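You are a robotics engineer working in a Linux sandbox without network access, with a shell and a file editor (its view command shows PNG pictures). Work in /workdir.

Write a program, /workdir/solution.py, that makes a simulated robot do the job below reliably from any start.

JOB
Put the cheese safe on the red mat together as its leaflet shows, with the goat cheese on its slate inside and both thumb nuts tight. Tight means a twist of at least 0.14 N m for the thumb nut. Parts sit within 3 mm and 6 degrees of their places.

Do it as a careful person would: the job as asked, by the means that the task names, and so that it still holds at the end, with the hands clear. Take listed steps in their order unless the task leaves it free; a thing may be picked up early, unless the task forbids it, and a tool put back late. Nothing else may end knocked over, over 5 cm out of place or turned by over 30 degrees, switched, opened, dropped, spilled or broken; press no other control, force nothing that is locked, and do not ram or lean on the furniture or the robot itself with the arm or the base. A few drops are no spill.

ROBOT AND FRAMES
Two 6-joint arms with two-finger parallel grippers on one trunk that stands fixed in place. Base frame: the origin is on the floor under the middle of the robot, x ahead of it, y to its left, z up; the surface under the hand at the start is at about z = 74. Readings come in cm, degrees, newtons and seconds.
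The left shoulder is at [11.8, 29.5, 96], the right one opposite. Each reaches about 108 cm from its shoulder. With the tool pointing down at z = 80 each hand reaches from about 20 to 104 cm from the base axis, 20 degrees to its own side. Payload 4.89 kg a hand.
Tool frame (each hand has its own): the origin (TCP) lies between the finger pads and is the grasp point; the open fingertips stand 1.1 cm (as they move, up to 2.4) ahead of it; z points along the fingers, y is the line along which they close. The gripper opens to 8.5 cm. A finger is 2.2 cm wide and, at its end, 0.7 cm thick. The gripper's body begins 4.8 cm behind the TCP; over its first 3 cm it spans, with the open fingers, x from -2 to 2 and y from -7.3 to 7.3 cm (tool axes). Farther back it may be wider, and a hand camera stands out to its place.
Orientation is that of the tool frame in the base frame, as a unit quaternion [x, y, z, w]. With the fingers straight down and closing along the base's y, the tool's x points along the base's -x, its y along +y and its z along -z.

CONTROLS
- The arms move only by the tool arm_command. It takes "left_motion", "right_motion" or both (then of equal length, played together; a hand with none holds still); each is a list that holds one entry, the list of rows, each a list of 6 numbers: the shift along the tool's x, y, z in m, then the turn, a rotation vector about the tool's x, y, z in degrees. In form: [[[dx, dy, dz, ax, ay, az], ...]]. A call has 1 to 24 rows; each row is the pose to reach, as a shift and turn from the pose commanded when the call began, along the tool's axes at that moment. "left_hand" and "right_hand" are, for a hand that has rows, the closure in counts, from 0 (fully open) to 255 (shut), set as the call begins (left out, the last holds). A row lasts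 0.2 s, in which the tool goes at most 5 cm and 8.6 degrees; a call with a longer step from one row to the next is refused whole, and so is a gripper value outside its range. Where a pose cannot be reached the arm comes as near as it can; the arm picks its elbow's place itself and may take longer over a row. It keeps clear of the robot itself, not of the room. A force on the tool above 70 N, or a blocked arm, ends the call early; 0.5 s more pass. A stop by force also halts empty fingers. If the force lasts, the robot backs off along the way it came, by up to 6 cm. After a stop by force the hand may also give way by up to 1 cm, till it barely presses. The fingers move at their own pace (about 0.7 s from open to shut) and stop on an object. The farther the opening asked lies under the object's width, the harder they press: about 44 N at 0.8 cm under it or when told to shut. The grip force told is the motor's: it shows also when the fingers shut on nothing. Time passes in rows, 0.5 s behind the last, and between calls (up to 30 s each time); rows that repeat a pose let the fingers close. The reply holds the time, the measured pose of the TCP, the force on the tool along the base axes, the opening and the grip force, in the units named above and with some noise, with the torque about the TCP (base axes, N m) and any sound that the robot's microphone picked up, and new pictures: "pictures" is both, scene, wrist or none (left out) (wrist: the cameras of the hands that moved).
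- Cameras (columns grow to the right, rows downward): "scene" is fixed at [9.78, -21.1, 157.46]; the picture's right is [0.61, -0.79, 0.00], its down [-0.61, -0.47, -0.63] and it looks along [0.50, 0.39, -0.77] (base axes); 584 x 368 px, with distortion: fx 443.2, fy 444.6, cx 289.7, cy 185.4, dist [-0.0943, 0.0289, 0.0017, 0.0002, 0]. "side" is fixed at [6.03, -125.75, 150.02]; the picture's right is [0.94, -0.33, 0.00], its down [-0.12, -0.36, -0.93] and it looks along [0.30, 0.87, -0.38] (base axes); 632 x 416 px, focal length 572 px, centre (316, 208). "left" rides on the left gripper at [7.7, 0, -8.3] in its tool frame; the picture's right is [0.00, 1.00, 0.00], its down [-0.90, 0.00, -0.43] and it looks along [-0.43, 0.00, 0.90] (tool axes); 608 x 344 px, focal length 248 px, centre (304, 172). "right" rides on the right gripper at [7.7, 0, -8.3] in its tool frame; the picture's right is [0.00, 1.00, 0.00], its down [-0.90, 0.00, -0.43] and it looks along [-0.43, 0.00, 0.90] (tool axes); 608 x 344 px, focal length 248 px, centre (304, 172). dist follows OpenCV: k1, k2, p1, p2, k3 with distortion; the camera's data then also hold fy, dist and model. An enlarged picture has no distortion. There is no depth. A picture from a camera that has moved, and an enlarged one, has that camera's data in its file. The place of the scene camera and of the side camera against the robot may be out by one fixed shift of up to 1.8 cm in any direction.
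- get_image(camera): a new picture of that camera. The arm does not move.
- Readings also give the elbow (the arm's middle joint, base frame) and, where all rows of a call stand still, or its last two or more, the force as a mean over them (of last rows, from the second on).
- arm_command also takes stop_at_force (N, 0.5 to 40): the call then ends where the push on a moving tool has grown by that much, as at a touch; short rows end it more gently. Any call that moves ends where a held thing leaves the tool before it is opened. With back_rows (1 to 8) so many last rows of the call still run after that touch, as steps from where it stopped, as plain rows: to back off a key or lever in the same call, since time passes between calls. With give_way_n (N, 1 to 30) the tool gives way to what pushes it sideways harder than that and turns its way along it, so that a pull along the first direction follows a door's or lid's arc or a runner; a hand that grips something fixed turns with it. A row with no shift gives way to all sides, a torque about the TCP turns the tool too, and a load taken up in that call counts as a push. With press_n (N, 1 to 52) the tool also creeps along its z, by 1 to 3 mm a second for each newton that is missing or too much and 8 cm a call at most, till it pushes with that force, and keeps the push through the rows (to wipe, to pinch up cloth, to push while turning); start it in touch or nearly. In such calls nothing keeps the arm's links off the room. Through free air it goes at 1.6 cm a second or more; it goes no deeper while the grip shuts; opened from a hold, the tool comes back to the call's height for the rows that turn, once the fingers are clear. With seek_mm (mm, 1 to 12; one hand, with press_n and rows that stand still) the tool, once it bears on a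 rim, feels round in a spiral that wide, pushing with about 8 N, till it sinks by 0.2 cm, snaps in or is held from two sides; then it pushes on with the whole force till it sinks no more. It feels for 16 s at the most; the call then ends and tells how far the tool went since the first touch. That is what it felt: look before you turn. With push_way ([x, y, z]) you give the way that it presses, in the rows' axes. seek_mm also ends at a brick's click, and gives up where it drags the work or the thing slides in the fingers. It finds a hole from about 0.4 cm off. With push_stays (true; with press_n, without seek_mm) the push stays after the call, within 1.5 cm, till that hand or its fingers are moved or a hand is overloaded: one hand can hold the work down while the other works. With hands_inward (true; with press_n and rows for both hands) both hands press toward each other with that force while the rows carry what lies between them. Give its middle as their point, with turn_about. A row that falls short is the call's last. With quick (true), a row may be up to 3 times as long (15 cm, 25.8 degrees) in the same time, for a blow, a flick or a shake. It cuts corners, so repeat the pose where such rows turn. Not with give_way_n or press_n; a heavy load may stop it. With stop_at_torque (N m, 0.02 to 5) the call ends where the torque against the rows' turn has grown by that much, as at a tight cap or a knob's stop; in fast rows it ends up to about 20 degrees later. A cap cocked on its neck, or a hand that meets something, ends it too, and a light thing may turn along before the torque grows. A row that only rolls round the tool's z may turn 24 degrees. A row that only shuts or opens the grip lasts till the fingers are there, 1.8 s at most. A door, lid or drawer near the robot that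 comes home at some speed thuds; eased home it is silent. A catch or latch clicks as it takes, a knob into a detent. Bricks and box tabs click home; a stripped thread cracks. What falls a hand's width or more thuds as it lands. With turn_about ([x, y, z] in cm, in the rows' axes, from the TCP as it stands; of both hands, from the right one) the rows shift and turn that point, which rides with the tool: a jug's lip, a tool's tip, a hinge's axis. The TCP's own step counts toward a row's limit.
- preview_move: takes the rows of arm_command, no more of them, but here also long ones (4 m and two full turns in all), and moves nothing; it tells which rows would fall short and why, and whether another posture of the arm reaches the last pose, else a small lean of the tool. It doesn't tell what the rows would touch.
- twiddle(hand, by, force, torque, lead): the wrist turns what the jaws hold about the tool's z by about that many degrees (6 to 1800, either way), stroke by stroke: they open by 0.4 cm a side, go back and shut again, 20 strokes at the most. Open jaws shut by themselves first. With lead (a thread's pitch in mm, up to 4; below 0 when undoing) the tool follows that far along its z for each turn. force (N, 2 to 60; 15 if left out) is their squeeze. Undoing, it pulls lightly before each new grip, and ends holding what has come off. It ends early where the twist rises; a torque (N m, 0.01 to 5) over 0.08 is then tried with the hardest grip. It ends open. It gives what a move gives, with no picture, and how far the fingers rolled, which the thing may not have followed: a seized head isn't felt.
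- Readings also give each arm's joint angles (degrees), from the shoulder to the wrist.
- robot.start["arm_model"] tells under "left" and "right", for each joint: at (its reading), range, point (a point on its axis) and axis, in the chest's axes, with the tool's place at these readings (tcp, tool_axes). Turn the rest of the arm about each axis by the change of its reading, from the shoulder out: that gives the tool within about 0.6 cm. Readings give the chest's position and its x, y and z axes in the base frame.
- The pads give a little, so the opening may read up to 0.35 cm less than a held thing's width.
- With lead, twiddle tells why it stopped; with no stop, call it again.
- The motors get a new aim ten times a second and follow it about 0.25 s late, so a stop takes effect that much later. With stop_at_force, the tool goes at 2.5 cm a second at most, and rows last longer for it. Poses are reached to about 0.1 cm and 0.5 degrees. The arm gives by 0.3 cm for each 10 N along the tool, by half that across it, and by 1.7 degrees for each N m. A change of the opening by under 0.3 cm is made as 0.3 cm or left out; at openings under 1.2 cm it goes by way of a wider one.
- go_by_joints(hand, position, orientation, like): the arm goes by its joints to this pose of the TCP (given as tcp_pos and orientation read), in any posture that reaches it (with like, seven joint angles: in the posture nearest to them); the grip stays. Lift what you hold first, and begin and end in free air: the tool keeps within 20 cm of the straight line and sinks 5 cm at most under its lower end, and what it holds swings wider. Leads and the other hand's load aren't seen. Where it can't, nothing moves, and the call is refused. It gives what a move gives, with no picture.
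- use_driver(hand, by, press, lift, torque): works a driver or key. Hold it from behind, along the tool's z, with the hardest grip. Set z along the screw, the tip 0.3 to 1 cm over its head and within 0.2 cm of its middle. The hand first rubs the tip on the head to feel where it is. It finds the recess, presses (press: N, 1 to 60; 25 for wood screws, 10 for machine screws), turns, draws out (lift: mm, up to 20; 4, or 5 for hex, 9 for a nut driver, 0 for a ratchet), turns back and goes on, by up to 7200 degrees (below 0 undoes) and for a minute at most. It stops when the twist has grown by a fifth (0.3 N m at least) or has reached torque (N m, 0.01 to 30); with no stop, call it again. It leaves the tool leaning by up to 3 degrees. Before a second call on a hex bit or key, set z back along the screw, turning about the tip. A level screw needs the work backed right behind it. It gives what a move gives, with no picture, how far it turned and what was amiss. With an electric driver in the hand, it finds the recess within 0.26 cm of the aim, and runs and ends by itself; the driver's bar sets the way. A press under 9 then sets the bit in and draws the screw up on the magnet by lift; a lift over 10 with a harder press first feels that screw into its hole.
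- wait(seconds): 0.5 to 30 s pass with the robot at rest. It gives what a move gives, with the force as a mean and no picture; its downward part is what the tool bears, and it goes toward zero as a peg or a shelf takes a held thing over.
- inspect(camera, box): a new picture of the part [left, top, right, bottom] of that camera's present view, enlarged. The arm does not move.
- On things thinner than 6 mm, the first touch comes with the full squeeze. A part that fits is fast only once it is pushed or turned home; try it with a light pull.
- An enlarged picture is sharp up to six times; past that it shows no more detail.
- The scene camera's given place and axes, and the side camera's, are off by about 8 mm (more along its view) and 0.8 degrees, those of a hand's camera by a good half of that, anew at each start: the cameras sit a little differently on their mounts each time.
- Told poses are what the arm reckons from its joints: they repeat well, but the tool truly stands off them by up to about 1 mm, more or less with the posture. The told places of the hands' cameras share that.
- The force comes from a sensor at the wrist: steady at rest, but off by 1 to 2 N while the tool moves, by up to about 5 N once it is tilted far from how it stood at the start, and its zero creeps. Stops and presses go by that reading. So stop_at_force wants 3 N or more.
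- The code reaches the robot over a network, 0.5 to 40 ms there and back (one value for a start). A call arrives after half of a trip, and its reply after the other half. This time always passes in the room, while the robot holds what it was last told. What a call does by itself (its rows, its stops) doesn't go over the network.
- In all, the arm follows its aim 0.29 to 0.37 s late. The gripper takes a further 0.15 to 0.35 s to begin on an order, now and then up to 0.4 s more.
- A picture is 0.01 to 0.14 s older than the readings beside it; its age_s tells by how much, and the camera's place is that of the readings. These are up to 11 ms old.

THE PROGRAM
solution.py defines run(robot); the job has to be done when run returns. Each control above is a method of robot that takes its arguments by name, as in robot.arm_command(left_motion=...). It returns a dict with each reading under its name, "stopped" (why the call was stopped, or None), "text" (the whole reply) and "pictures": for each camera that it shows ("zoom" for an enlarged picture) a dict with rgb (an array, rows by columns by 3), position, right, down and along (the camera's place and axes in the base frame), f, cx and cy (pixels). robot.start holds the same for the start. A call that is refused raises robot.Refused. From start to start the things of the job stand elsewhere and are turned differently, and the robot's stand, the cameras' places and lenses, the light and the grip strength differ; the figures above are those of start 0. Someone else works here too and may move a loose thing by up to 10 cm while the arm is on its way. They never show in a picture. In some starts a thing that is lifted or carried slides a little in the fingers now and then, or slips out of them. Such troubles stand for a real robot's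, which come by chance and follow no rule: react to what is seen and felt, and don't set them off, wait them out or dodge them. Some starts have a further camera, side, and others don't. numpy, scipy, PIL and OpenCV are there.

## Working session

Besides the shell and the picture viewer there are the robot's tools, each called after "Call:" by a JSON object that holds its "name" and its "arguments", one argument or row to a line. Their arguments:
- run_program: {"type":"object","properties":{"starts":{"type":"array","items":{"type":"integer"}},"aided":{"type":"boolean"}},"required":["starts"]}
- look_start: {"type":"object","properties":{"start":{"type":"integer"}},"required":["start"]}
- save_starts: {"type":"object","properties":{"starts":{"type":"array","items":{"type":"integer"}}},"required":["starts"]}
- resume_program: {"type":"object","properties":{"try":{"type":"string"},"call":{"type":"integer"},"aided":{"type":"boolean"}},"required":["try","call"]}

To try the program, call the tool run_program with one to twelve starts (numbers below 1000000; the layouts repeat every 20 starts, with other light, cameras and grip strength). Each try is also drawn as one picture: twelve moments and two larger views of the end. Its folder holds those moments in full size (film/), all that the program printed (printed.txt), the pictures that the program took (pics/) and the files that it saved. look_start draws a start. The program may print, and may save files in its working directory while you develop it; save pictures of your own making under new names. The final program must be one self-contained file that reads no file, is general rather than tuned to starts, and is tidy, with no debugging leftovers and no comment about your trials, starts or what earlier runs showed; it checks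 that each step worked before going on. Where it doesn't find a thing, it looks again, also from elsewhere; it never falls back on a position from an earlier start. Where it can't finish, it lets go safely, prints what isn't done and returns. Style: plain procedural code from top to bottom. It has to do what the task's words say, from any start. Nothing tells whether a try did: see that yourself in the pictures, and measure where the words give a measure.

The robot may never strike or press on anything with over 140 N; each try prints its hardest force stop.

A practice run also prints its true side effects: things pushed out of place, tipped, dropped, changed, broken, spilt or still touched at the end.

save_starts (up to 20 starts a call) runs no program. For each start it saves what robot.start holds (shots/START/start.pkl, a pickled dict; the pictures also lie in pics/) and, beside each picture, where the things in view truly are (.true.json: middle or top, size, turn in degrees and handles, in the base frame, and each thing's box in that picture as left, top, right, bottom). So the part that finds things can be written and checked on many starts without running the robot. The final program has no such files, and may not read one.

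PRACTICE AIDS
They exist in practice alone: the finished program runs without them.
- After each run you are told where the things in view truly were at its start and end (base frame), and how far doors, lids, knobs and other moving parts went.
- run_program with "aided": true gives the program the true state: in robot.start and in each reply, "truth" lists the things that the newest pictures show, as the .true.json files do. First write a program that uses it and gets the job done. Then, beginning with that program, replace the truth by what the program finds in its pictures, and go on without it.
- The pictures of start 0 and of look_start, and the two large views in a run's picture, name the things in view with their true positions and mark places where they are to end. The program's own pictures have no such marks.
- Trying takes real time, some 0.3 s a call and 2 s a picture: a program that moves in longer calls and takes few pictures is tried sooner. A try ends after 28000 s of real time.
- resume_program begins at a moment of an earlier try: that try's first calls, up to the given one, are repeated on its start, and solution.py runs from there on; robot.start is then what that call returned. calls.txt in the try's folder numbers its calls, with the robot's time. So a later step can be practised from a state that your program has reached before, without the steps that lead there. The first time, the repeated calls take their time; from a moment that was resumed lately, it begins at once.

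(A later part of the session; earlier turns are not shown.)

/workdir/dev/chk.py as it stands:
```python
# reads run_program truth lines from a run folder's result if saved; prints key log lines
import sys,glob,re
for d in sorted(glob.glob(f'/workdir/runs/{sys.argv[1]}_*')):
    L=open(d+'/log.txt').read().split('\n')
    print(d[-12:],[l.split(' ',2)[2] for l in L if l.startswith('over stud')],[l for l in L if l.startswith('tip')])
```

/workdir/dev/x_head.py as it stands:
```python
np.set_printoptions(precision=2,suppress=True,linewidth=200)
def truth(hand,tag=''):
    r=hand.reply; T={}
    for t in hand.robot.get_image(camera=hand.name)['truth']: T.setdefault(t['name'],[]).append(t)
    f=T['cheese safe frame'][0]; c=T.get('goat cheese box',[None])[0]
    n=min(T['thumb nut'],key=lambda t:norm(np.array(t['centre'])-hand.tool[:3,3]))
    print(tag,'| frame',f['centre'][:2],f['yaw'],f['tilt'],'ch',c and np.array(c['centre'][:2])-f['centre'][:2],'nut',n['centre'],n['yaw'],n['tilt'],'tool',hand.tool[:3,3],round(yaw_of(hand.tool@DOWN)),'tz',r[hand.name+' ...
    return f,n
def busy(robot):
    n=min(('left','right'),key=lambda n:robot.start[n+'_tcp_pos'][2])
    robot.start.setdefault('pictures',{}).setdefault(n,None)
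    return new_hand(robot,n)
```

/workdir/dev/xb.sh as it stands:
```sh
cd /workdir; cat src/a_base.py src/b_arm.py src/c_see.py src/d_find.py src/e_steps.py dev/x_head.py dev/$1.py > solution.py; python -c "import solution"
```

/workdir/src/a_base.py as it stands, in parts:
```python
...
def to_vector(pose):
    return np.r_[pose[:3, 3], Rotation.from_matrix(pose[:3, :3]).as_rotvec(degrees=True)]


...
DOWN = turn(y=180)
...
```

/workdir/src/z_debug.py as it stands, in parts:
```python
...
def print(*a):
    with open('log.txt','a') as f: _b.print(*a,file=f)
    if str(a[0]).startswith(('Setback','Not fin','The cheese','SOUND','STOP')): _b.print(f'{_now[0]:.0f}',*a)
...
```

Call:
{"name": "run_program", "arguments": {
  "starts": [40,41,42,43,44,45,50,51,54,55]
}}

```text
start 40: the program ran to its end; ended at 1408 s after 539 calls; force stops 0; side effects: none; picture: runs/036_start40/film.png
truly, at the start (base frame, cm): cheese safe frame middle [59.1, 4.6, 79.7], turned -97.0 degrees; cheese slate middle [72.5, 7.5, 74.6], turned 19.0 degrees; goat cheese box middle [67.3, 25.4, 75.4], turned 100.0 degrees; gauze panel middle [42.4, 21.6, 78.7], turned -90.0 degrees; gauze panel middle [46.6, 21.6, 78.7], turned -90.0 degrees; gauze panel middle [50.8, 21.6, 78.7], turned -90.0 degrees; gauze panel middle [55.0, 21.6, 78.7], turned -90.0 degrees; cheese safe roof middle [39.5, -4.3, 75.6], turned -142.0 degrees; thumb nut middle [42.5, 10.0, 74.8], turned 132.0 degrees; thumb nut middle [71.2, -3.4, 74.8], turned 21.0 degrees; small valve middle [57.0, 40.0, 77.7], turned -40.0 degrees; small valve middle [51.0, 40.0, 77.7], turned -125.0 degrees; short valve holder middle [54.0, 40.0, 74.8], turned -90.0 degrees; control knob middle [57.5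, 33.7, 74.9], turned -130.0 degrees; control knob middle [51.0, 33.7, 74.9], turned -30.0 degrees; transformer cover middle [68.0, 38.5, 76.3], turned -90.0 degrees
truly, at the end (base frame, cm): cheese safe frame middle [59.1, 4.9, 79.7], turned -99.0 degrees; cheese slate middle [59.1, 4.9, 75.4], turned 171.0 degrees; goat cheese box middle [59.3, 4.9, 77.5], turned 130.0 degrees; gauze panel middle [58.3, -0.2, 79.4], turned -9.0 degrees; gauze panel middle [53.9, 5.8, 79.4], turned -99.0 degrees; gauze panel middle [64.3, 4.0, 79.4], turned -99.0 degrees; gauze panel middle [59.9, 10.1, 79.4], turned -9.0 degrees; cheese safe roof middle [59.2, 4.9, 85.4], turned -99.0 degrees; thumb nut middle [54.6, 11.1, 85.5], turned -18.0 degrees; thumb nut middle [63.6, -1.3, 85.5], turned -142.0 degrees; small valve middle [51.0, 40.0, 77.7], turned -125.0 degrees; grinding ring middle [52.0, -55.0, 74.9], turned -90.0 degrees; small valve middle [57.0, 40.0, 77.7], turned -40.0 degrees; grinder spindle middle [57.0, -45.0, 80.7], turned -90.0 degrees; valve amplifier middle [57.5, 55.0, 78.3], turned -90.0 degrees; short valve holder middle [54.0, 40.0, 74.8], turned -90.0 degrees
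985 SOUND 984.7 thud
1009 Setback: the thumb nut does not sit in its place
1404 The cheese safe is together and both thumb nuts are tight.

start 41: the program ran to its end; ended at 1151 s after 454 calls; force stops 0; side effects: none; picture: runs/036_start41/film.png
truly, at the start (base frame, cm): cheese safe frame middle [62.1, -2.0, 79.7], turned -85.0 degrees; cheese slate middle [67.4, -27.7, 74.6], turned -142.0 degrees; goat cheese box middle [70.2, -18.1, 75.4], turned -33.0 degrees; gauze panel middle [54.1, 16.2, 78.7], turned -104.0 degrees; gauze panel middle [58.2, 15.2, 78.7], turned -104.0 degrees; gauze panel middle [62.2, 14.2, 78.7], turned -104.0 degrees; gauze panel middle [66.3, 13.2, 78.7], turned -104.0 degrees; cheese safe roof middle [51.8, -19.0, 75.6], turned -160.0 degrees; thumb nut middle [63.3, -15.5, 74.8], turned -63.0 degrees; thumb nut middle [35.0, 7.0, 74.8], turned -9.0 degrees; grinder body middle [64.0, -38.5, 78.3], turned -90.0 degrees; grinder spring middle [54.0, -33.5, 75.0], turned -90.0 degrees; small valve middle [57.0, 35.0, 77.7], turned -40.0 degrees; small valve middle [51.0, 35.0, 77.7], turned -125.0 degrees; control knob middle [57.5, 28.7, 74.9], turned -130.0 degrees; control knob middle [51.0, 28.7, 74.9], turned -30.0 degrees
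truly, at the end (base frame, cm): cheese safe frame middle [61.7, -2.3, 79.7], turned -88.0 degrees; cheese slate middle [61.7, -2.4, 75.4], turned 2.0 degrees; goat cheese box middle [61.9, -2.4, 77.5], turned -41.0 degrees; gauze panel middle [61.6, 2.9, 79.4], turned 2.0 degrees; gauze panel middle [61.8, -7.6, 79.4], turned 2.0 degrees; gauze panel middle [67.0, -2.2, 79.4], turned -88.0 degrees; gauze panel middle [56.4, -2.5, 79.4], turned -88.0 degrees; cheese safe roof middle [61.8, -2.4, 85.4], turned -178.0 degrees; thumb nut middle [67.3, -7.6, 85.5], turned -152.0 degrees; thumb nut middle [56.2, 2.9, 85.5], turned 12.0 degrees; small valve middle [51.0, 35.0, 77.7], turned -125.0 degrees; valve amplifier middle [57.5, 50.0, 78.3], turned -90.0 degrees; grinding cone middle [52.0, -40.0, 74.9], turned -90.0 degrees; grinder spindle middle [57.0, -50.0, 80.7], turned -90.0 degrees; small valve middle [57.0, 35.0, 77.7], turned -40.0 degrees; grinding ring middle [52.0, -60.0, 74.9], turned -90.0 degrees
1146 The cheese safe is together and both thumb nuts are tight.

start 42: the program ran to its end; ended at 1171 s after 461 calls; force stops 0; side effects: none; picture: runs/036_start42/film.png
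truly, at the start (base frame, cm): cheese safe frame middle [61.2, 6.0, 79.7], turned -88.0 degrees; cheese slate middle [67.3, -25.2, 74.6], turned -178.0 degrees; goat cheese box middle [72.2, 3.3, 75.4], turned 76.0 degrees; gauze panel middle [55.0, 21.8, 78.7], turned -77.0 degrees; gauze panel middle [59.0, 22.8, 78.7], turned -77.0 degrees; gauze panel middle [63.1, 23.7, 78.7], turned -77.0 degrees; gauze panel middle [67.2, 24.7, 78.7], turned -77.0 degrees; cheese safe roof middle [55.0, -15.4, 75.6], turned -171.0 degrees; thumb nut middle [47.5, 3.1, 74.8], turned -98.0 degrees; thumb nut middle [42.7, 14.8, 74.8], turned -163.0 degrees; small valve middle [57.0, 40.0, 77.7], turned -40.0 degrees; valve amplifier middle [57.5, 55.0, 78.3], turned -90.0 degrees; small valve middle [51.0, 40.0, 77.7], turned -125.0 degrees; transformer cover middle [68.0, 38.5, 76.3], turned -90.0 degrees; short valve holder middle [54.0, 40.0, 74.8], turned -90.0 degrees; control knob middle [57.5, 33.7, 74.9], turned -130.0 degrees
truly, at the end (base frame, cm): cheese safe frame middle [61.0, 6.0, 79.7], turned -89.0 degrees; cheese slate middle [61.0, 5.9, 75.4], turned -88.0 degrees; goat cheese box middle [60.9, 5.9, 77.5], turned -113.0 degrees; gauze panel middle [60.9, 11.2, 79.4], turned 1.0 degrees; gauze panel middle [61.1, 0.7, 79.4], turned 1.0 degrees; gauze panel middle [66.2, 6.1, 79.4], turned -89.0 degrees; gauze panel middle [55.7, 5.8, 79.4], turned -89.0 degrees; cheese safe roof middle [61.0, 5.9, 85.4], turned -179.0 degrees; thumb nut middle [66.5, 0.7, 85.5], turned -87.0 degrees; thumb nut middle [55.4, 11.2, 85.5], turned -152.0 degrees; small valve middle [51.0, 40.0, 77.7], turned -125.0 degrees; grinding ring middle [52.0, -55.0, 74.9], turned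 -90.0 degrees; small valve middle [57.0, 40.0, 77.7], turned -40.0 degrees; grinder spindle middle [57.0, -45.0, 80.7], turned -90.0 degrees; valve amplifier middle [57.5, 55.0, 78.3], turned -90.0 degrees; short valve holder middle [54.0, 40.0, 74.8], turned -90.0 degrees
1166 The cheese safe is together and both thumb nuts are tight.

start 43: the program ran to its end; ended at 1350 s after 724 calls; force stops 0; side effects: none; picture: runs/036_start43/film.png
truly, at the start (base frame, cm): cheese safe frame middle [70.2, -4.5, 79.7], turned 170.0 degrees; cheese slate middle [74.0, -31.8, 74.6], turned 170.0 degrees; goat cheese box middle [73.1, -18.5, 75.4], turned -124.0 degrees; gauze panel middle [59.8, 13.0, 78.7], turned -94.0 degrees; gauze panel middle [63.9, 12.7, 78.7], turned -94.0 degrees; gauze panel middle [68.1, 12.4, 78.7], turned -94.0 degrees; gauze panel middle [72.3, 12.2, 78.7], turned -94.0 degrees; cheese safe roof middle [56.7, -25.9, 75.6], turned 48.0 degrees; thumb nut middle [59.7, -7.9, 74.8], turned -118.0 degrees; thumb nut middle [44.7, -9.1, 74.8], turned 41.0 degrees; small valve middle [62.0, 30.0, 77.7], turned -40.0 degrees; small valve middle [56.0, 30.0, 77.7], turned -125.0 degrees; short valve holder middle [59.0, 30.0, 74.8], turned -90.0 degrees; transformer cover middle [73.0, 28.5, 76.3], turned -90.0 degrees; control knob middle [62.5, 23.7, 74.9], turned -130.0 degrees; control knob middle [56.0, 23.7, 74.9], turned -30.0 degrees
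truly, at the end (base frame, cm): cheese safe frame middle [70.0, -4.1, 79.7], turned 167.0 degrees; cheese slate middle [70.0, -4.1, 75.4], turned 167.0 degrees; goat cheese box middle [70.0, -3.9, 77.5], turned 141.0 degrees; gauze panel middle [68.8, -9.2, 79.4], turned 167.0 degrees; gauze panel middle [71.2, 1.0, 79.4], turned -13.0 degrees; gauze panel middle [75.1, -5.2, 79.4], turned -103.0 degrees; gauze panel middle [66.5, 20.3, 75.6], turned -114.0 degrees; cheese safe roof middle [56.7, -25.9, 75.6], turned 48.0 degrees; thumb nut middle [59.7, -7.9, 74.8], turned -118.0 degrees; thumb nut middle [44.7, -9.1, 74.8], turned 41.0 degrees; grinding cone middle [57.0, -45.0, 74.9], turned -90.0 degrees; small valve middle [56.0, 30.0, 77.7], turned -125.0 degrees; valve amplifier middle [62.5, 45.0, 78.3], turned -90.0 degrees; grinder spring middle [59.0, -38.5, 75.0], turned -90.0 degrees; grinder spindle middle [62.0, -55.0, 80.7], turned -90.0 degrees; grinding ring middle [57.0, -65.0, 74.9], turned -90.0 degrees
221 STOP 220.6 stopped in row 5 (right hand): the held thing left the tool; the commanded pose is now the measured one [73.09, -18.52, 87.07]
221 Setback: the cheese slipped out of the fingers
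574 SOUND 574.3 thud
574 STOP 574.3 stopped in row 6 (left hand): the held thing left the tool; the commanded pose is now the measured one [72.48, 12.04, 94.06]
574 Setback: the panel slipped out of the fingers
652 Setback: the panel is not where it seemed to be
822 Setback: the panel does not go into its place
1022 Setback: the panel does not go into its place
1140 Setback: the panel is not where it seemed to be
1203 Setback: no panel is to be seen
1275 Setback: the panel is not where it seemed to be
1346 Setback: the panel is not where it seemed to be
1350 Not finished: eight tries at one step failed. Still to be fitted: panel, roof, thumb nut, thumb nut

start 44: the program ran to its end; ended at 1170 s after 444 calls; force stops 0; side effects: none; picture: runs/036_start44/film.png
truly, at the start (base frame, cm): cheese safe frame middle [60.2, -0.1, 79.7], turned -102.0 degrees; cheese slate middle [69.5, -21.1, 74.6], turned 34.0 degrees; goat cheese box middle [67.2, -11.8, 75.4], turned -180.0 degrees; gauze panel middle [44.5, 15.7, 78.7], turned -93.0 degrees; gauze panel middle [48.7, 15.5, 78.7], turned -93.0 degrees; gauze panel middle [52.9, 15.3, 78.7], turned -93.0 degrees; gauze panel middle [57.0, 15.1, 78.7], turned -93.0 degrees; cheese safe roof middle [51.1, -17.8, 75.6], turned -23.0 degrees; thumb nut middle [41.7, -6.2, 74.8], turned -112.0 degrees; thumb nut middle [74.3, 6.5, 74.8], turned 73.0 degrees; transformer cover middle [68.0, 33.5, 76.3], turned -90.0 degrees; small valve middle [57.0, 35.0, 77.7], turned -40.0 degrees; control knob middle [57.5, 28.7, 74.9], turned -130.0 degrees; small valve middle [51.0, 35.0, 77.7], turned -125.0 degrees; short valve holder middle [54.0, 35.0, 74.8], turned -90.0 degrees; control knob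 middle [51.0, 28.7, 74.9], turned -30.0 degrees
truly, at the end (base frame, cm): cheese safe frame middle [60.2, -0.2, 79.7], turned -102.0 degrees; cheese slate middle [60.3, -0.2, 75.4], turned 78.0 degrees; goat cheese box middle [60.3, -0.2, 77.5], turned 58.0 degrees; gauze panel middle [59.2, -5.3, 79.4], turned 168.0 degrees; gauze panel middle [61.4, 4.9, 79.4], turned -12.0 degrees; gauze panel middle [55.1, 0.9, 79.4], turned -102.0 degrees; gauze panel middle [65.4, -1.3, 79.4], turned -102.0 degrees; cheese safe roof middle [60.3, -0.2, 85.4], turned -12.0 degrees; thumb nut middle [64.4, -6.6, 85.5], turned -166.0 degrees; thumb nut middle [56.1, 6.2, 85.5], turned -165.0 degrees; small valve middle [51.0, 35.0, 77.7], turned -125.0 degrees; grinding cone middle [52.0, -40.0, 74.9], turned -90.0 degrees; grinder spindle middle [57.0, -50.0, 80.7], turned -90.0 degrees; valve amplifier middle [57.5, 50.0, 78.3], turned -90.0 degrees; grinding ring middle [52.0, -60.0, 74.9], turned -90.0 degrees; small valve middle [57.0, 35.0, 77.7], turned -40.0 degrees
1165 The cheese safe is together and both thumb nuts are tight.

start 45: the program ran to its end; ended at 1184 s after 438 calls; force stops 0; side effects: none; picture: runs/036_start45/film.png
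truly, at the start (base frame, cm): cheese safe frame middle [55.8, 5.3, 79.7], turned -96.0 degrees; cheese slate middle [71.2, -27.4, 74.6], turned 86.0 degrees; goat cheese box middle [64.6, -9.8, 75.4], turned -130.0 degrees; gauze panel middle [49.4, 23.8, 78.7], turned -101.0 degrees; gauze panel middle [53.6, 23.0, 78.7], turned -101.0 degrees; gauze panel middle [57.7, 22.2, 78.7], turned -101.0 degrees; gauze panel middle [61.8, 21.4, 78.7], turned -101.0 degrees; cheese safe roof middle [39.9, -19.0, 75.6], turned 70.0 degrees; thumb nut middle [66.0, 1.2, 74.8], turned 59.0 degrees; thumb nut middle [71.1, 8.7, 74.8], turned -75.0 degrees; small valve middle [57.0, 40.0, 77.7], turned -40.0 degrees; transformer cover middle [68.0, 38.5, 76.3], turned -90.0 degrees; small valve middle [51.0, 40.0, 77.7], turned -125.0 degrees; short valve holder middle [54.0, 40.0, 74.8], turned -90.0 degrees; control knob middle [57.5, 33.7, 74.9], turned -130.0 degrees; valve amplifier middle [57.5, 55.0, 78.3], turned -90.0 degrees
truly, at the end (base frame, cm): cheese safe frame middle [55.8, 5.4, 79.7], turned -98.0 degrees; cheese slate middle [55.8, 5.4, 75.4], turned -8.0 degrees; goat cheese box middle [55.9, 5.4, 77.5], turned -128.0 degrees; gauze panel middle [50.6, 6.1, 79.4], turned 82.0 degrees; gauze panel middle [55.1, 0.2, 79.4], turned 172.0 degrees; gauze panel middle [56.6, 10.6, 79.4], turned 172.0 degrees; gauze panel middle [61.1, 4.7, 79.4], turned 82.0 degrees; cheese safe roof middle [55.9, 5.4, 85.4], turned 82.0 degrees; thumb nut middle [60.4, -0.7, 85.5], turned -140.0 degrees; thumb nut middle [51.3, 11.5, 85.5], turned 48.0 degrees; small valve middle [51.0, 40.0, 77.7], turned -125.0 degrees; grinding ring middle [52.0, -55.0, 74.9], turned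 -90.0 degrees; small valve middle [57.0, 40.0, 77.7], turned -40.0 degrees; grinder spindle middle [57.0, -45.0, 80.7], turned -90.0 degrees; valve amplifier middle [57.5, 55.0, 78.3], turned -90.0 degrees; short valve holder middle [54.0, 40.0, 74.8], turned -90.0 degrees
1179 The cheese safe is together and both thumb nuts are tight.

start 50: the program ran to its end; ended at 1264 s after 496 calls; force stops 0; side effects: none; picture: runs/036_start50/film.png
truly, at the start (base frame, cm): cheese safe frame middle [66.8, -11.0, 79.7], turned 101.0 degrees; cheese slate middle [68.8, -29.2, 74.6], turned 164.0 degrees; goat cheese box middle [61.6, -40.9, 75.4], turned -96.0 degrees; gauze panel middle [42.1, 7.0, 78.7], turned -107.0 degrees; gauze panel middle [46.1, 5.8, 78.7], turned -107.0 degrees; gauze panel middle [50.2, 4.6, 78.7], turned -107.0 degrees; gauze panel middle [54.2, 3.4, 78.7], turned -107.0 degrees; cheese safe roof middle [48.5, -31.9, 75.6], turned -173.0 degrees; thumb nut middle [43.3, -13.1, 74.8], turned -58.0 degrees; thumb nut middle [62.0, 11.1, 74.8], turned -113.0 degrees; grinder spring middle [54.0, -43.5, 75.0], turned -90.0 degrees; grinder body middle [64.0, -48.5, 78.3], turned -90.0 degrees; grinding cone middle [52.0, -50.0, 74.9], turned -90.0 degrees; grinder spindle middle [57.0, -60.0, 80.7], turned -90.0 degrees; small valve middle [57.0, 25.0, 77.7], turned -40.0 degrees; small valve middle [51.0, 25.0, 77.7], turned -125.0 degrees
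truly, at the end (base frame, cm): cheese safe frame middle [66.8, -10.9, 79.7], turned 101.0 degrees; cheese slate middle [66.8, -11.0, 75.4], turned -169.0 degrees; goat cheese box middle [66.8, -10.9, 77.5], turned 110.0 degrees; gauze panel middle [67.8, -16.0, 79.4], turned -169.0 degrees; gauze panel middle [65.9, -5.8, 79.4], turned -169.0 degrees; gauze panel middle [72.0, -9.9, 79.4], turned -79.0 degrees; gauze panel middle [61.6, -11.9, 79.4], turned -79.0 degrees; cheese safe roof middle [66.8, -11.0, 85.4], turned -169.0 degrees; thumb nut middle [73.1, -15.2, 85.5], turned -80.0 degrees; thumb nut middle [60.5, -6.6, 85.5], turned -90.0 degrees; grinding cone middle [52.0, -50.0, 74.9], turned -90.0 degrees; grinder spring middle [54.0, -43.5, 75.0], turned -90.0 degrees; valve amplifier middle [57.5, 40.0, 78.3], turned -90.0 degrees; grinder spindle middle [57.0, -60.0, 80.7], turned -90.0 degrees; grinder body middle [64.0, -48.5, 78.3], turned -90.0 degrees; long valve holder middle [58.5, 56.5, 74.8], turned -90.0 degrees
231 SOUND 231.4 thud
231 STOP 231.4 stopped in row 9 (right hand): the held thing left the tool; the commanded pose is now the measured one [66.93, -11.01, 93.05]
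231 Setback: the cheese slipped out of the fingers
1258 The cheese safe is together and both thumb nuts are tight.

start 51: the program ran to its end; ended at 1138 s after 430 calls; force stops 0; side effects: none; picture: runs/036_start51/film.png
truly, at the start (base frame, cm): cheese safe frame middle [72.3, 2.8, 79.7], turned -100.0 degrees; cheese slate middle [85.5, -22.3, 74.6], turned -55.0 degrees; goat cheese box middle [85.3, 6.9, 75.4], turned 34.0 degrees; gauze panel middle [73.0, 22.3, 78.7], turned -81.0 degrees; gauze panel middle [77.1, 22.9, 78.7], turned -81.0 degrees; gauze panel middle [81.3, 23.6, 78.7], turned -81.0 degrees; gauze panel middle [85.4, 24.3, 78.7], turned -81.0 degrees; cheese safe roof middle [53.0, -10.1, 75.6], turned 74.0 degrees; thumb nut middle [48.4, 15.3, 74.8], turned -87.0 degrees; thumb nut middle [56.4, 7.2, 74.8], turned 156.0 degrees; small valve middle [66.0, 40.0, 77.7], turned -125.0 degrees; small valve middle [72.0, 40.0, 77.7], turned -40.0 degrees; control knob middle [66.0, 33.7, 74.9], turned -30.0 degrees; short valve holder middle [69.0, 40.0, 74.8], turned -90.0 degrees; control knob middle [72.5, 33.7, 74.9], turned -130.0 degrees; grinder spring middle [69.0, -28.5, 75.0], turned -90.0 degrees
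truly, at the end (base frame, cm): cheese safe frame middle [72.2, 2.8, 79.7], turned -100.0 degrees; cheese slate middle [72.2, 2.7, 75.4], turned -10.0 degrees; goat cheese box middle [72.2, 2.8, 77.5], turned -176.0 degrees; gauze panel middle [77.3, 1.8, 79.4], turned -100.0 degrees; gauze panel middle [73.1, 7.9, 79.4], turned -10.0 degrees; gauze panel middle [67.0, 3.7, 79.4], turned -100.0 degrees; gauze panel middle [71.2, -2.4, 79.4], turned -10.0 degrees; cheese safe roof middle [72.2, 2.7, 85.4], turned 80.0 degrees; thumb nut middle [76.5, -3.5, 85.5], turned -141.0 degrees; thumb nut middle [67.8, 9.0, 85.5], turned 153.0 degrees; small valve middle [66.0, 40.0, 77.7], turned -125.0 degrees; grinding ring middle [67.0, -55.0, 74.9], turned -90.0 degrees; grinding cone middle [67.0, -35.0, 74.9], turned -90.0 degrees; control knob middle [66.0, 33.7, 74.9], turned -30.0 degrees; short valve holder middle [69.0, 40.0, 74.8], turned -90.0 degrees
1133 The cheese safe is together and both thumb nuts are tight.

start 54: the program ran to its end; ended at 1247 s after 479 calls; force stops 0; side effects: none; picture: runs/036_start54/film.png
truly, at the start (base frame, cm): cheese safe frame middle [59.0, -7.1, 79.7], turned -90.0 degrees; cheese slate middle [70.5, -27.0, 74.6], turned 151.0 degrees; goat cheese box middle [42.4, -21.4, 75.4], turned -119.0 degrees; gauze panel middle [56.8, 7.5, 78.7], turned -89.0 degrees; gauze panel middle [61.0, 7.5, 78.7], turned -89.0 degrees; gauze panel middle [65.2, 7.6, 78.7], turned -89.0 degrees; gauze panel middle [69.4, 7.6, 78.7], turned -89.0 degrees; cheese safe roof middle [57.4, -23.7, 75.6], turned -93.0 degrees; thumb nut middle [73.0, -7.2, 74.8], turned 46.0 degrees; thumb nut middle [46.7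, -5.2, 74.8], turned -76.0 degrees; small valve middle [51.0, 30.0, 77.7], turned -125.0 degrees; small valve middle [57.0, 30.0, 77.7], turned -40.0 degrees; control knob middle [51.0, 23.7, 74.9], turned -30.0 degrees; control knob middle [57.5, 23.7, 74.9], turned -130.0 degrees; grinder spring middle [54.0, -38.5, 75.0], turned -90.0 degrees; short valve holder middle [54.0, 30.0, 74.8], turned -90.0 degrees
truly, at the end (base frame, cm): cheese safe frame middle [59.0, -7.1, 79.7], turned -90.0 degrees; cheese slate middle [58.9, -7.1, 75.4], turned 180.0 degrees; goat cheese box middle [59.0, -7.1, 77.5], turned -130.0 degrees; gauze panel middle [58.9, -12.3, 79.4], turned 180.0 degrees; gauze panel middle [64.2, -7.1, 79.4], turned -90.0 degrees; gauze panel middle [59.0, -1.9, 79.4], turned 0.0 degrees; gauze panel middle [53.7, -7.1, 79.4], turned -90.0 degrees; cheese safe roof middle [59.0, -7.1, 85.4], turned 180.0 degrees; thumb nut middle [64.3, -12.6, 85.5], turned -136.0 degrees; thumb nut middle [53.6, -1.7, 85.5], turned -88.0 degrees; grinding cone middle [52.0, -45.0, 74.9], turned -90.0 degrees; valve amplifier middle [57.5, 45.0, 78.3], turned -90.0 degrees; small valve middle [51.0, 30.0, 77.7], turned -125.0 degrees; grinder spindle middle [57.0, -55.0, 80.7], turned -90.0 degrees; grinder spring middle [54.0, -38.5, 75.0], turned -90.0 degrees; grinding ring middle [52.0, -65.0, 74.9], turned -90.0 degrees
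556 Setback: the roof is not where it seemed to be
1242 The cheese safe is together and both thumb nuts are tight.

start 55: the program ran to its end; ended at 1236 s after 488 calls; force stops 0; side effects: none; picture: runs/036_start55/film.png
truly, at the start (base frame, cm): cheese safe frame middle [56.5, 4.8, 79.7], turned -98.0 degrees; cheese slate middle [70.9, 16.0, 74.6], turned 29.0 degrees; goat cheese box middle [69.0, 4.8, 75.4], turned 104.0 degrees; gauze panel middle [44.9, 21.7, 78.7], turned -79.0 degrees; gauze panel middle [49.0, 22.5, 78.7], turned -79.0 degrees; gauze panel middle [53.1, 23.3, 78.7], turned -79.0 degrees; gauze panel middle [57.3, 24.1, 78.7], turned -79.0 degrees; cheese safe roof middle [39.0, -12.8, 75.6], turned -103.0 degrees; thumb nut middle [71.4, -6.8, 74.8], turned 177.0 degrees; thumb nut middle [60.1, -7.4, 74.8], turned 144.0 degrees; grinder spring middle [54.0, -28.5, 75.0], turned -90.0 degrees; grinder body middle [64.0, -33.5, 78.3], turned -90.0 degrees; small valve middle [57.0, 40.0, 77.7], turned -40.0 degrees; transformer cover middle [68.0, 38.5, 76.3], turned -90.0 degrees; small valve middle [51.0, 40.0, 77.7], turned -125.0 degrees; control knob middle [57.5, 33.7, 74.9], turned -130.0 degrees
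truly, at the end (base frame, cm): cheese safe frame middle [55.2, 3.7, 79.7], turned -91.0 degrees; cheese slate middle [55.3, 3.7, 75.4], turned 90.0 degrees; goat cheese box middle [55.3, 3.7, 77.5], turned 94.0 degrees; gauze panel middle [55.3, 8.9, 79.4], turned -1.0 degrees; gauze panel middle [60.5, 3.6, 79.4], turned -91.0 degrees; gauze panel middle [50.0, 3.7, 79.4], turned -90.0 degrees; gauze panel middle [55.2, -1.5, 79.4], turned 0.0 degrees; cheese safe roof middle [55.3, 3.7, 85.4], turned -90.0 degrees; thumb nut middle [60.6, -1.7, 85.5], turned 146.0 degrees; thumb nut middle [49.9, 9.1, 85.5], turned 25.0 degrees; small valve middle [51.0, 40.0, 77.7], turned -125.0 degrees; grinding ring middle [52.0, -55.0, 74.9], turned -90.0 degrees; small valve middle [57.0, 40.0, 77.7], turned -40.0 degrees; grinder spindle middle [57.0, -45.0, 80.7], turned -90.0 degrees; valve amplifier middle [57.5, 55.0, 78.3], turned -90.0 degrees; short valve holder middle [54.0, 40.0, 74.8], turned -90.0 degrees
896 Setback: the hand met something on its way down to the thumb nut
1231 The cheese safe is together and both thumb nuts are tight.
```

```bash
cd /workdir; python dev/chk.py 036; grep -B16 -A3 "SOUND 984" runs/036_start40/log.txt | cut -c1-150; grep -B5 -A8 "met something" runs/036_start55/log.txt | cut -c1-150;  grep -A12 "panel slipped" runs/036_start43/log.txt | cut -c1-210
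```

```text
/036_start40 ['[ 0.06  0.04  1.1  -0.   -0.17 -0.63]', '[0.05 0.02 1.01 0.07 0.6  0.1 ]', '[ 0.03  0.07  1.   -0.27 -0.07  0.28]'] ['tip [-0.08  0.07 -0.  ] 1.0', 'tip [-0.08 -0.03 -0.  ] 1.0', 'tip [-0.08 -0.02 -0.  ] 0.96875']
/036_start41 ['[-0.05 -0.    1.04 -0.06  0.2   0.24]', '[-0.03  0.01  0.98  0.21  0.76 -0.06]'] ['tip [-0.07  0.08  0.  ] 1.0', 'tip [-0.09 -0.02 -0.  ] 1.0']
/036_start42 ['[-0.07  0.01  1.22  0.2  -1.29  0.39]', '[ 0.    0.01  1.11 -0.05  0.29 -0.23]'] ['tip [-0.08  0.08 -0.  ] 1.0', 'tip [0.04 0.04 0.  ] 1.0']
/036_start43 [] []
/036_start44 ['[ 0.01 -0.    1.02 -0.09 -0.06 -0.08]', '[-0.05 -0.05  1.08 -0.26 -0.04  0.16]'] ['tip [-0.02  0.03  0.  ] 0.96875', 'tip [-0.05  0.02 -0.  ] 1.0']
/036_start45 ['[ 0.02 -0.    1.07  0.46  0.05  0.32]', '[-0.01 -0.01  1.   -0.17 -0.14 -0.2 ]'] ['tip [-0.06  0.03 -0.  ] 1.0', 'tip [ 0.01 -0.03  0.  ] 1.0']
/036_start50 ['[-0.05 -0.01  1.07 -0.02 -0.46 -0.03]', '[-0.01  0.02  1.   -0.03  1.87 -0.25]'] ['tip [-0.    0.12  0.  ] 1.0', 'tip [ 0.02 -0.01  0.  ] 1.0']
/036_start51 ['[ 0.03 -0.04  1.07 -0.11 -0.29  0.25]', '[-0.02 -0.01  1.04  0.17  0.23 -0.05]'] ['tip [-0.05  0.1  -0.  ] 1.0', 'tip [-0.01 -0.   -0.  ] 0.9375']
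/036_start54 ['[-0.02 -0.04  0.96  0.44  0.33  0.11]', '[-0.01  0.01  1.09  0.31  0.41 -0.19]'] ['tip [ 0.01  0.03 -0.  ] 1.0', 'tip [ 0.01 -0.02  0.  ] 1.0']
/036_start55 ['[ 0.01 -0.03  0.98  0.19  1.61  0.06]', '[ 0.01  0.02  1.11  0.05 -0.12 -0.04]'] ['tip [-0.02  0.04 -0.  ] 1.0', 'tip [-0.02 -0.03 -0.  ] 1.0']
  [063 t=941 roof 0.95/0.95 n=202 [ 59.13   4.72  83.85  -0.    -0.01 -97.91]]
  [064 t=941 thumb nut 0.87/0.85 n=163 [ 63.67  -1.34  84.7   -0.02  -0.29 -97.91]]
sits thumb nut [-0.07 -0.11 -0.    0.18 -0.17 -0.  ] 0.87
grip thumb nut left [42.75 10.   74.    0.  ] roll -5 clear 3.0 lean 0
  [065 t=957 thumb nut 0.95/0.62 n=82 [42.54 10.02 74.03 -0.2   0.12 -0.  ]]
  [066 t=962 thumb nut 0.99/0.99 n=80 [42.55 10.04 74.07  0.15 -0.24  0.  ]]
  [067 t=978 thumb nut 0.93/0.92 n=142 [54.35 10.86 88.73  0.04  0.06 -8.23]]
in hand [-0.12  0.01  0.08 -0.09 -0.12 -0.  ] 0.93
  [068 t=978 roof 0.97/0.97 n=144 [ 59.26   4.54  83.8   -0.02   0.   -97.72]]
  [069 t=979 thumb nut 0.90/0.90 n=71 [54.54 10.71 87.53 -0.49  0.4  -7.73]]
in hand [-0.13  0.01  0.09 -0.13  0.23 -0.  ] 0.9
  [070 t=979 stud tip 1.00/1.00 n=32 [54.51 10.64 85.4  -0.01  0.01 -7.72]]
tip [-0.08 -0.03 -0.  ] 1.0
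  [071 t=982 thumb nut 0.93/0.93 n=71 [54.56 10.66 85.66  0.1   0.61 -7.62]]
in hand [-0.1   0.01  0.01 -0.16  0.85 -0.  ] 0.93
over stud [0.05 0.02 1.01 0.07 0.6  0.1 ]
SOUND 984.7 thud
  [072 t=998 roof 0.95/0.95 n=171 [ 59.31   4.61  83.8   -0.02   0.01 -97.3 ]]
  [073 t=998 thumb nut 0.23/0.22 n=163 [ 54.55  10.85  84.39  -0.05  -0.07 -97.3 ]]
  [074 t=998 thumb nut 0.26/0.18 n=166 [ 54.28  10.91  84.99   0.11  -0.1  -97.3 ]]
  [068 t=876 thumb nut 0.92/0.91 n=163 [ 60.98  -1.64  84.6    0.06  -0.07 -89.73]]
sits thumb nut [-0.05 -0.07 -0.06  0.09 -0.02 -0.  ] 0.92
grip thumb nut right [60.  -7.5 74.   0. ] roll 59 clear 0.96 lean 0
  [069 t=887 thumb nut 0.96/0.95 n=83 [60.15 -7.44 74.04  0.36  0.14 -0.  ]]
  [070 t=892 thumb nut 0.96/0.96 n=81 [60.17 -7.5  74.04 -0.66  0.25 -0.  ]]
Setback: the hand met something on its way down to the thumb nut
  [071 t=908 roof 0.97/0.96 n=68 [ 55.45   3.67  83.82  -0.    -0.   -89.93]]
SURVEY 3 [ 55.45   3.67 -89.93] [('thumb nut', [60.0, -7.5, 74.0, 0.0])]
  [072 t=944 roof 0.97/0.97 n=186 [ 55.45   3.69  83.83  -0.01   0.01 -89.99]]
  [073 t=944 thumb nut 0.29/0.20 n=163 [ 49.86   9.05  84.49  -0.01   0.02 -89.99]]
  [074 t=944 thumb nut 0.20/0.20 n=163 [ 49.89   8.59  85.19   0.08   0.06 -89.99]]
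  [075 t=944 thumb nut 0.27/0.24 n=163 [ 49.7    9.34  85.48   0.04   0.14 -89.99]]
sits thumb nut [ 0.08 -0.14 -0.2  -0.    0.   -0.  ] 0.29
  [076 t=955 roof 0.82/0.82 n=212 [ 55.42   3.71  83.81  -0.    -0.   -89.92]]
Setback: the panel slipped out of the fingers
  [045 t=583 frame 0.88/0.87 n=261 [ 70.12  -4.54  74.02   0.    -0.   170.01]]
SURVEY 4 [ 70.12  -4.54 170.01] [('panel', [71.5, 14.5, 74.5, 83.2]), ('roof', [56.8, -26.0, 74.0, 47.4]), ('thumb nut', [44.5, -9.0, 74.0, 0.0]), ('thumb nut', [59.8, -8.0, 74.0, 0.0])]
  [046 t=627 frame 0.88/0.88 n=606 [ 70.15  -4.51  74.    -0.01  -0.01 169.96]]
  [047 t=627 panel 0.30/0.29 n=191 [64.96 -3.4  75.3  -0.19 -0.18 79.17]]
sits panel [ 0.18  0.07  0.1  -0.24 -0.01 -0.79] 0.3
  [048 t=638 frame 0.85/0.85 n=491 [ 70.13  -4.52  74.02  -0.     0.   170.02]]
  [049 t=638 panel 0.37/0.33 n=202 [65.   -3.6  75.53  0.21 -0.09 79.8 ]]
sits panel [ 0.01 -0.04  0.3   0.1  -0.19 -0.22] 0.37
grip panel left [71.5  14.5  74.5  83.17] roll -85 clear 3.0 lean 0
  [050 t=652 panel 0.47/0.41 n=111 [72.54 14.7  74.52 -0.46 -0.43 88.59]]
Setback: the panel is not where it seemed to be
  [051 t=661 frame 0.83/0.83 n=289 [ 70.12  -4.54  74.02   0.    -0.   169.97]]
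```

View /workdir/runs/036_start43/film.png

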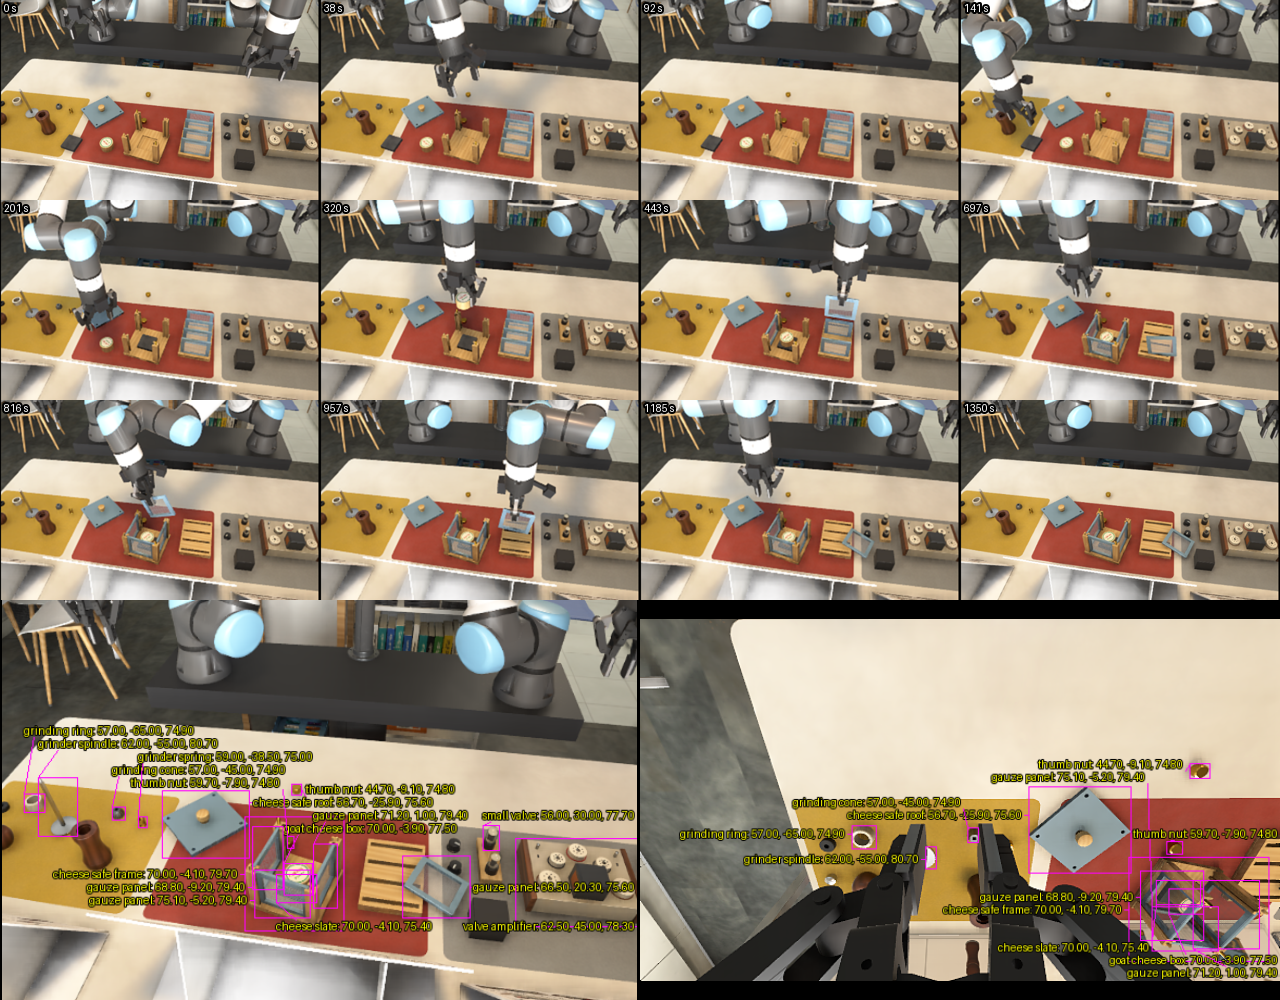

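```bash
cd /workdir; sed -n '/\[051 /,/Setback: the panel is not/p' runs/036_start43/log.txt | grep -v "frame 0\|^sits" | cut -c1-130 | head -48; python - <<'E'
import cv2,numpy as np,glob
d='/workdir/runs/036_start43/'
ims=[cv2.imread(glob.glob(d+f'fit{k:03d}_*.jpg')[0])[:,:608] for k in (50,56,57,58)]
s=cv2.imread(d+'survey4.jpg'); s2=cv2.imread(d+'survey8.jpg')
cv2.imwrite('/tmp/m.png',np.vstack([np.hstack(ims[:2]),np.hstack(ims[2:]),np.hstack([s[344:688,:608],s2[344:688,:608]])]))
E
```

```text
SURVEY 5 [ 70.12  -4.54 169.97] [('panel', [71.2, 13.5, 74.5, 86.8]), ('roof', [56.8, -26.0, 74.0, 47.4]), ('thumb nut', [59.8, -8
  [053 t=704 panel 0.26/0.26 n=189 [64.98 -3.41 75.29 -0.33 -0.15 79.22]]
  [055 t=715 panel 0.32/0.29 n=203 [65.02 -3.56 75.48  0.15 -0.1  79.98]]
grip panel left [71.25 13.5  74.5  86.79] roll 100 clear 3.0 lean 0
  [056 t=728 panel 0.81/0.54 n=134 [71.26 14.55 74.52  0.62  0.12 87.72]]
  [057 t=733 panel 0.77/0.72 n=121 [71.25 14.6  74.53  0.28  0.35 88.35]]
  [058 t=754 panel 0.75/0.70 n=163 [ 64.87  -4.08  87.15  -2.34  -1.92 -99.8 ]]
in hand [ 0.46 -0.01  0.45 -0.02 -2.57  0.08] 0.75
lowered True [-0.   -0.01  9.11 -0.14 -0.04 -0.04]
lowered False [ 0.03  0.02  7.96 -0.22 -0.13 -0.03]
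  [060 t=766 panel 0.90/0.74 n=77 [ 64.99  -4.04  82.81  -7.73  -6.51 -99.78]]
in hand [  0.89  -0.     0.09   0.25 -11.31  -0.05] 0.9
  [061 t=769 panel 0.91/0.81 n=113 [ 65.04  -3.59  86.78  -0.39  -0.21 -99.95]]
in hand [  0.89  -0.01   0.12   0.24 -11.81  -0.  ] 0.91
lowered True [ 0.02 -0.04  9.11 -0.29 -0.09  0.21]
lowered False [ 0.04  0.    8.21 -0.15  0.09  0.19]
  [063 t=786 panel 0.85/0.69 n=74 [ 65.05  -3.35  83.48   0.99   1.04 -99.99]]
in hand [  0.78  -0.01   0.12   0.26 -10.76   0.04] 0.85
  [064 t=788 panel 0.97/0.92 n=87 [ 64.97  -3.63  86.67  -1.27  -0.69 -99.89]]
in hand [  0.9   -0.01   0.12   0.25 -12.1    0.13] 0.97
lowered True [-0.01  0.    9.04 -0.15 -0.2   0.12]
lowered False [ 0.02  0.03  8.17 -0.02  0.15  0.02]
  [066 t=797 panel 1.00/0.84 n=53 [  65.09   -3.44   83.4     0.72    0.6  -100.08]]
in hand [  0.84  -0.     0.11   0.29 -11.45   0.16] 1.0
  [067 t=800 panel 0.93/0.89 n=142 [ 64.81  -4.35  86.56  -8.34  -6.08 -99.75]]
in hand [  1.78  -0.     0.13  -0.04 -20.6    0.2 ] 0.93
lowered True [-0.02 -0.02  9.14  0.18 -0.02 -0.01]
lowered True [-0.03 -0.02  8.02  0.18  0.15  0.06]
lowered False [ 0.18 -0.07  6.43  0.2  -0.18 -0.01]
  [069 t=811 panel 0.70/0.65 n=69 [  64.92   -3.61   81.98    0.53   -0.15 -100.28]]
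in hand [  1.6    0.01   0.42   0.19 -20.2    0.13] 0.7
  [070 t=814 panel 0.82/0.41 n=76 [  64.89   -4.46   88.06   -1.08   -0.57 -100.22]]
in hand [  2.21  -0.01   2.1    0.04 -21.37   0.14] 0.82
lowered True [ 0.01  0.01  9.16 -0.19 -0.01  0.02]
lowered False [-0.01 -0.01  8.66 -0.12  0.08  0.01]
  [072 t=822 panel 0.72/0.64 n=76 [  65.06   -3.15   83.82    1.47    1.52 -100.73]]
in hand [  2.01   0.01   1.92   0.03 -19.59  -0.07] 0.72
Setback: the panel does not go into its place
SURVEY 6 [ 70.06  -4.42 169.24] [('panel', [71.2, 12.2, 74.5, 90.4]), ('roof', [56.8, -26.0, 74.0, 47.4]), ('thumb nut', [44.8, -9
  [075 t=916 panel 0.30/0.21 n=194 [64.83 -3.36 75.55  0.36 -0.07 80.21]]
  [077 t=926 panel 0.37/0.31 n=195 [65.06 -3.31 75.38 -0.07 -0.02 79.23]]
grip panel left [71.25 12.25 74.5  90.41] roll -76 clear 3.0 lean 0
  [078 t=939 panel 0.77/0.74 n=90 [71.15 11.17 74.55 -0.18 -0.45 88.86]]
  [079 t=944 panel 0.75/0.74 n=96 [71.11 10.73 74.6   0.01 -0.36 88.42]]
  [080 t=962 panel 0.79/0.77 n=164 [  64.95   -3.36   86.88    0.07    0.03 -100.5 ]]
in hand [ 0.04 -0.01  0.16 -0.01 -0.27  0.04] 0.79
lowered True [-0.03 -0.    9.09 -0.04  0.25 -0.  ]
lowered True [-0.    0.04  7.89 -0.04  0.25 -0.  ]
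```

View /tmp/m.png

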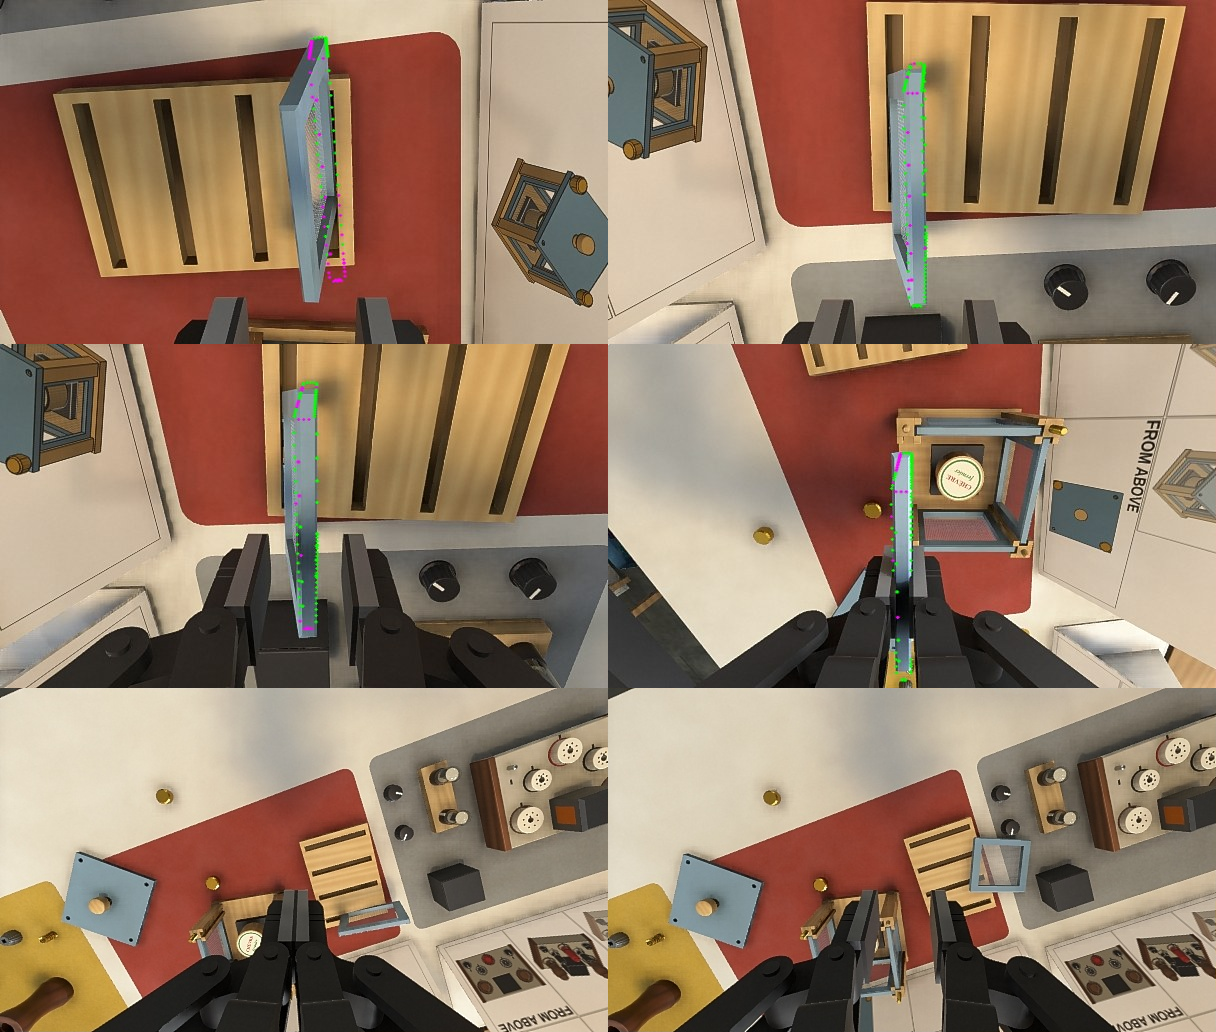

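```bash
cd /workdir; awk '$2>890 && $2<899' runs/036_start55/calls.txt | tr '\n' ';'; echo; awk '$2>977 && $2<987' runs/036_start40/calls.txt | tr '\n' ';'; grep -m1 -o '"name": "gauze panel".\{0,260\}' <(tr -d '\n' < shots/100/pics/000_scene.true.json | tr -s ' '); cat > dev/x9.py <<'E'
def run(robot):
    hand=busy(robot); print(hand.name,to_vector(hand.tool@DOWN),hand.reply[hand.name+'_contact_force'],hand.reply[hand.name+'_ft_torque'],hand.reply['stopped'])
    for c,l in (('scene',(9.78,-21.1,157.46)),('side',0)):
        try:
            p=robot.get_image(camera=c)['pictures'][c]
        except robot.Refused: continue
        q=(hand.tool[:3,3]+(0,0,7)-p['position']); u=p['f']*np.array([q@p['right'],q@p['down']])/(q@p['along'])+(p['cx'],p['cy'])
        z=robot.inspect(camera=c,box=[int(u[0]-80),int(u[1]-52),int(u[0]+80),int(u[1]+52)])['pictures']['zoom']['rgb']; cv2.imwrite(c+'_z.png',z[:,:,::-1])
    cv2.imwrite('hand_z.png',robot.get_image(camera=hand.name)['pictures'][hand.name]['rgb'][:,:,::-1])
E
sh dev/xb.sh x9
```

```text
386 892.2 s arm_command;387 892.2 s inspect;388 894.0 s arm_command;389 895.5 s arm_command;390 897.4 s arm_command;
406 977.6 s arm_command;407 977.6 s get_image;408 977.6 s inspect;409 979.2 s arm_command;410 979.2 s inspect;411 980.8 s arm_command;412 982.4 s arm_command;413 982.4 s inspect;414 984.7 s arm_command;415 986.5 s arm_command;bash: shots/100/pics/000_scene.true.json: No such file or directory
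```

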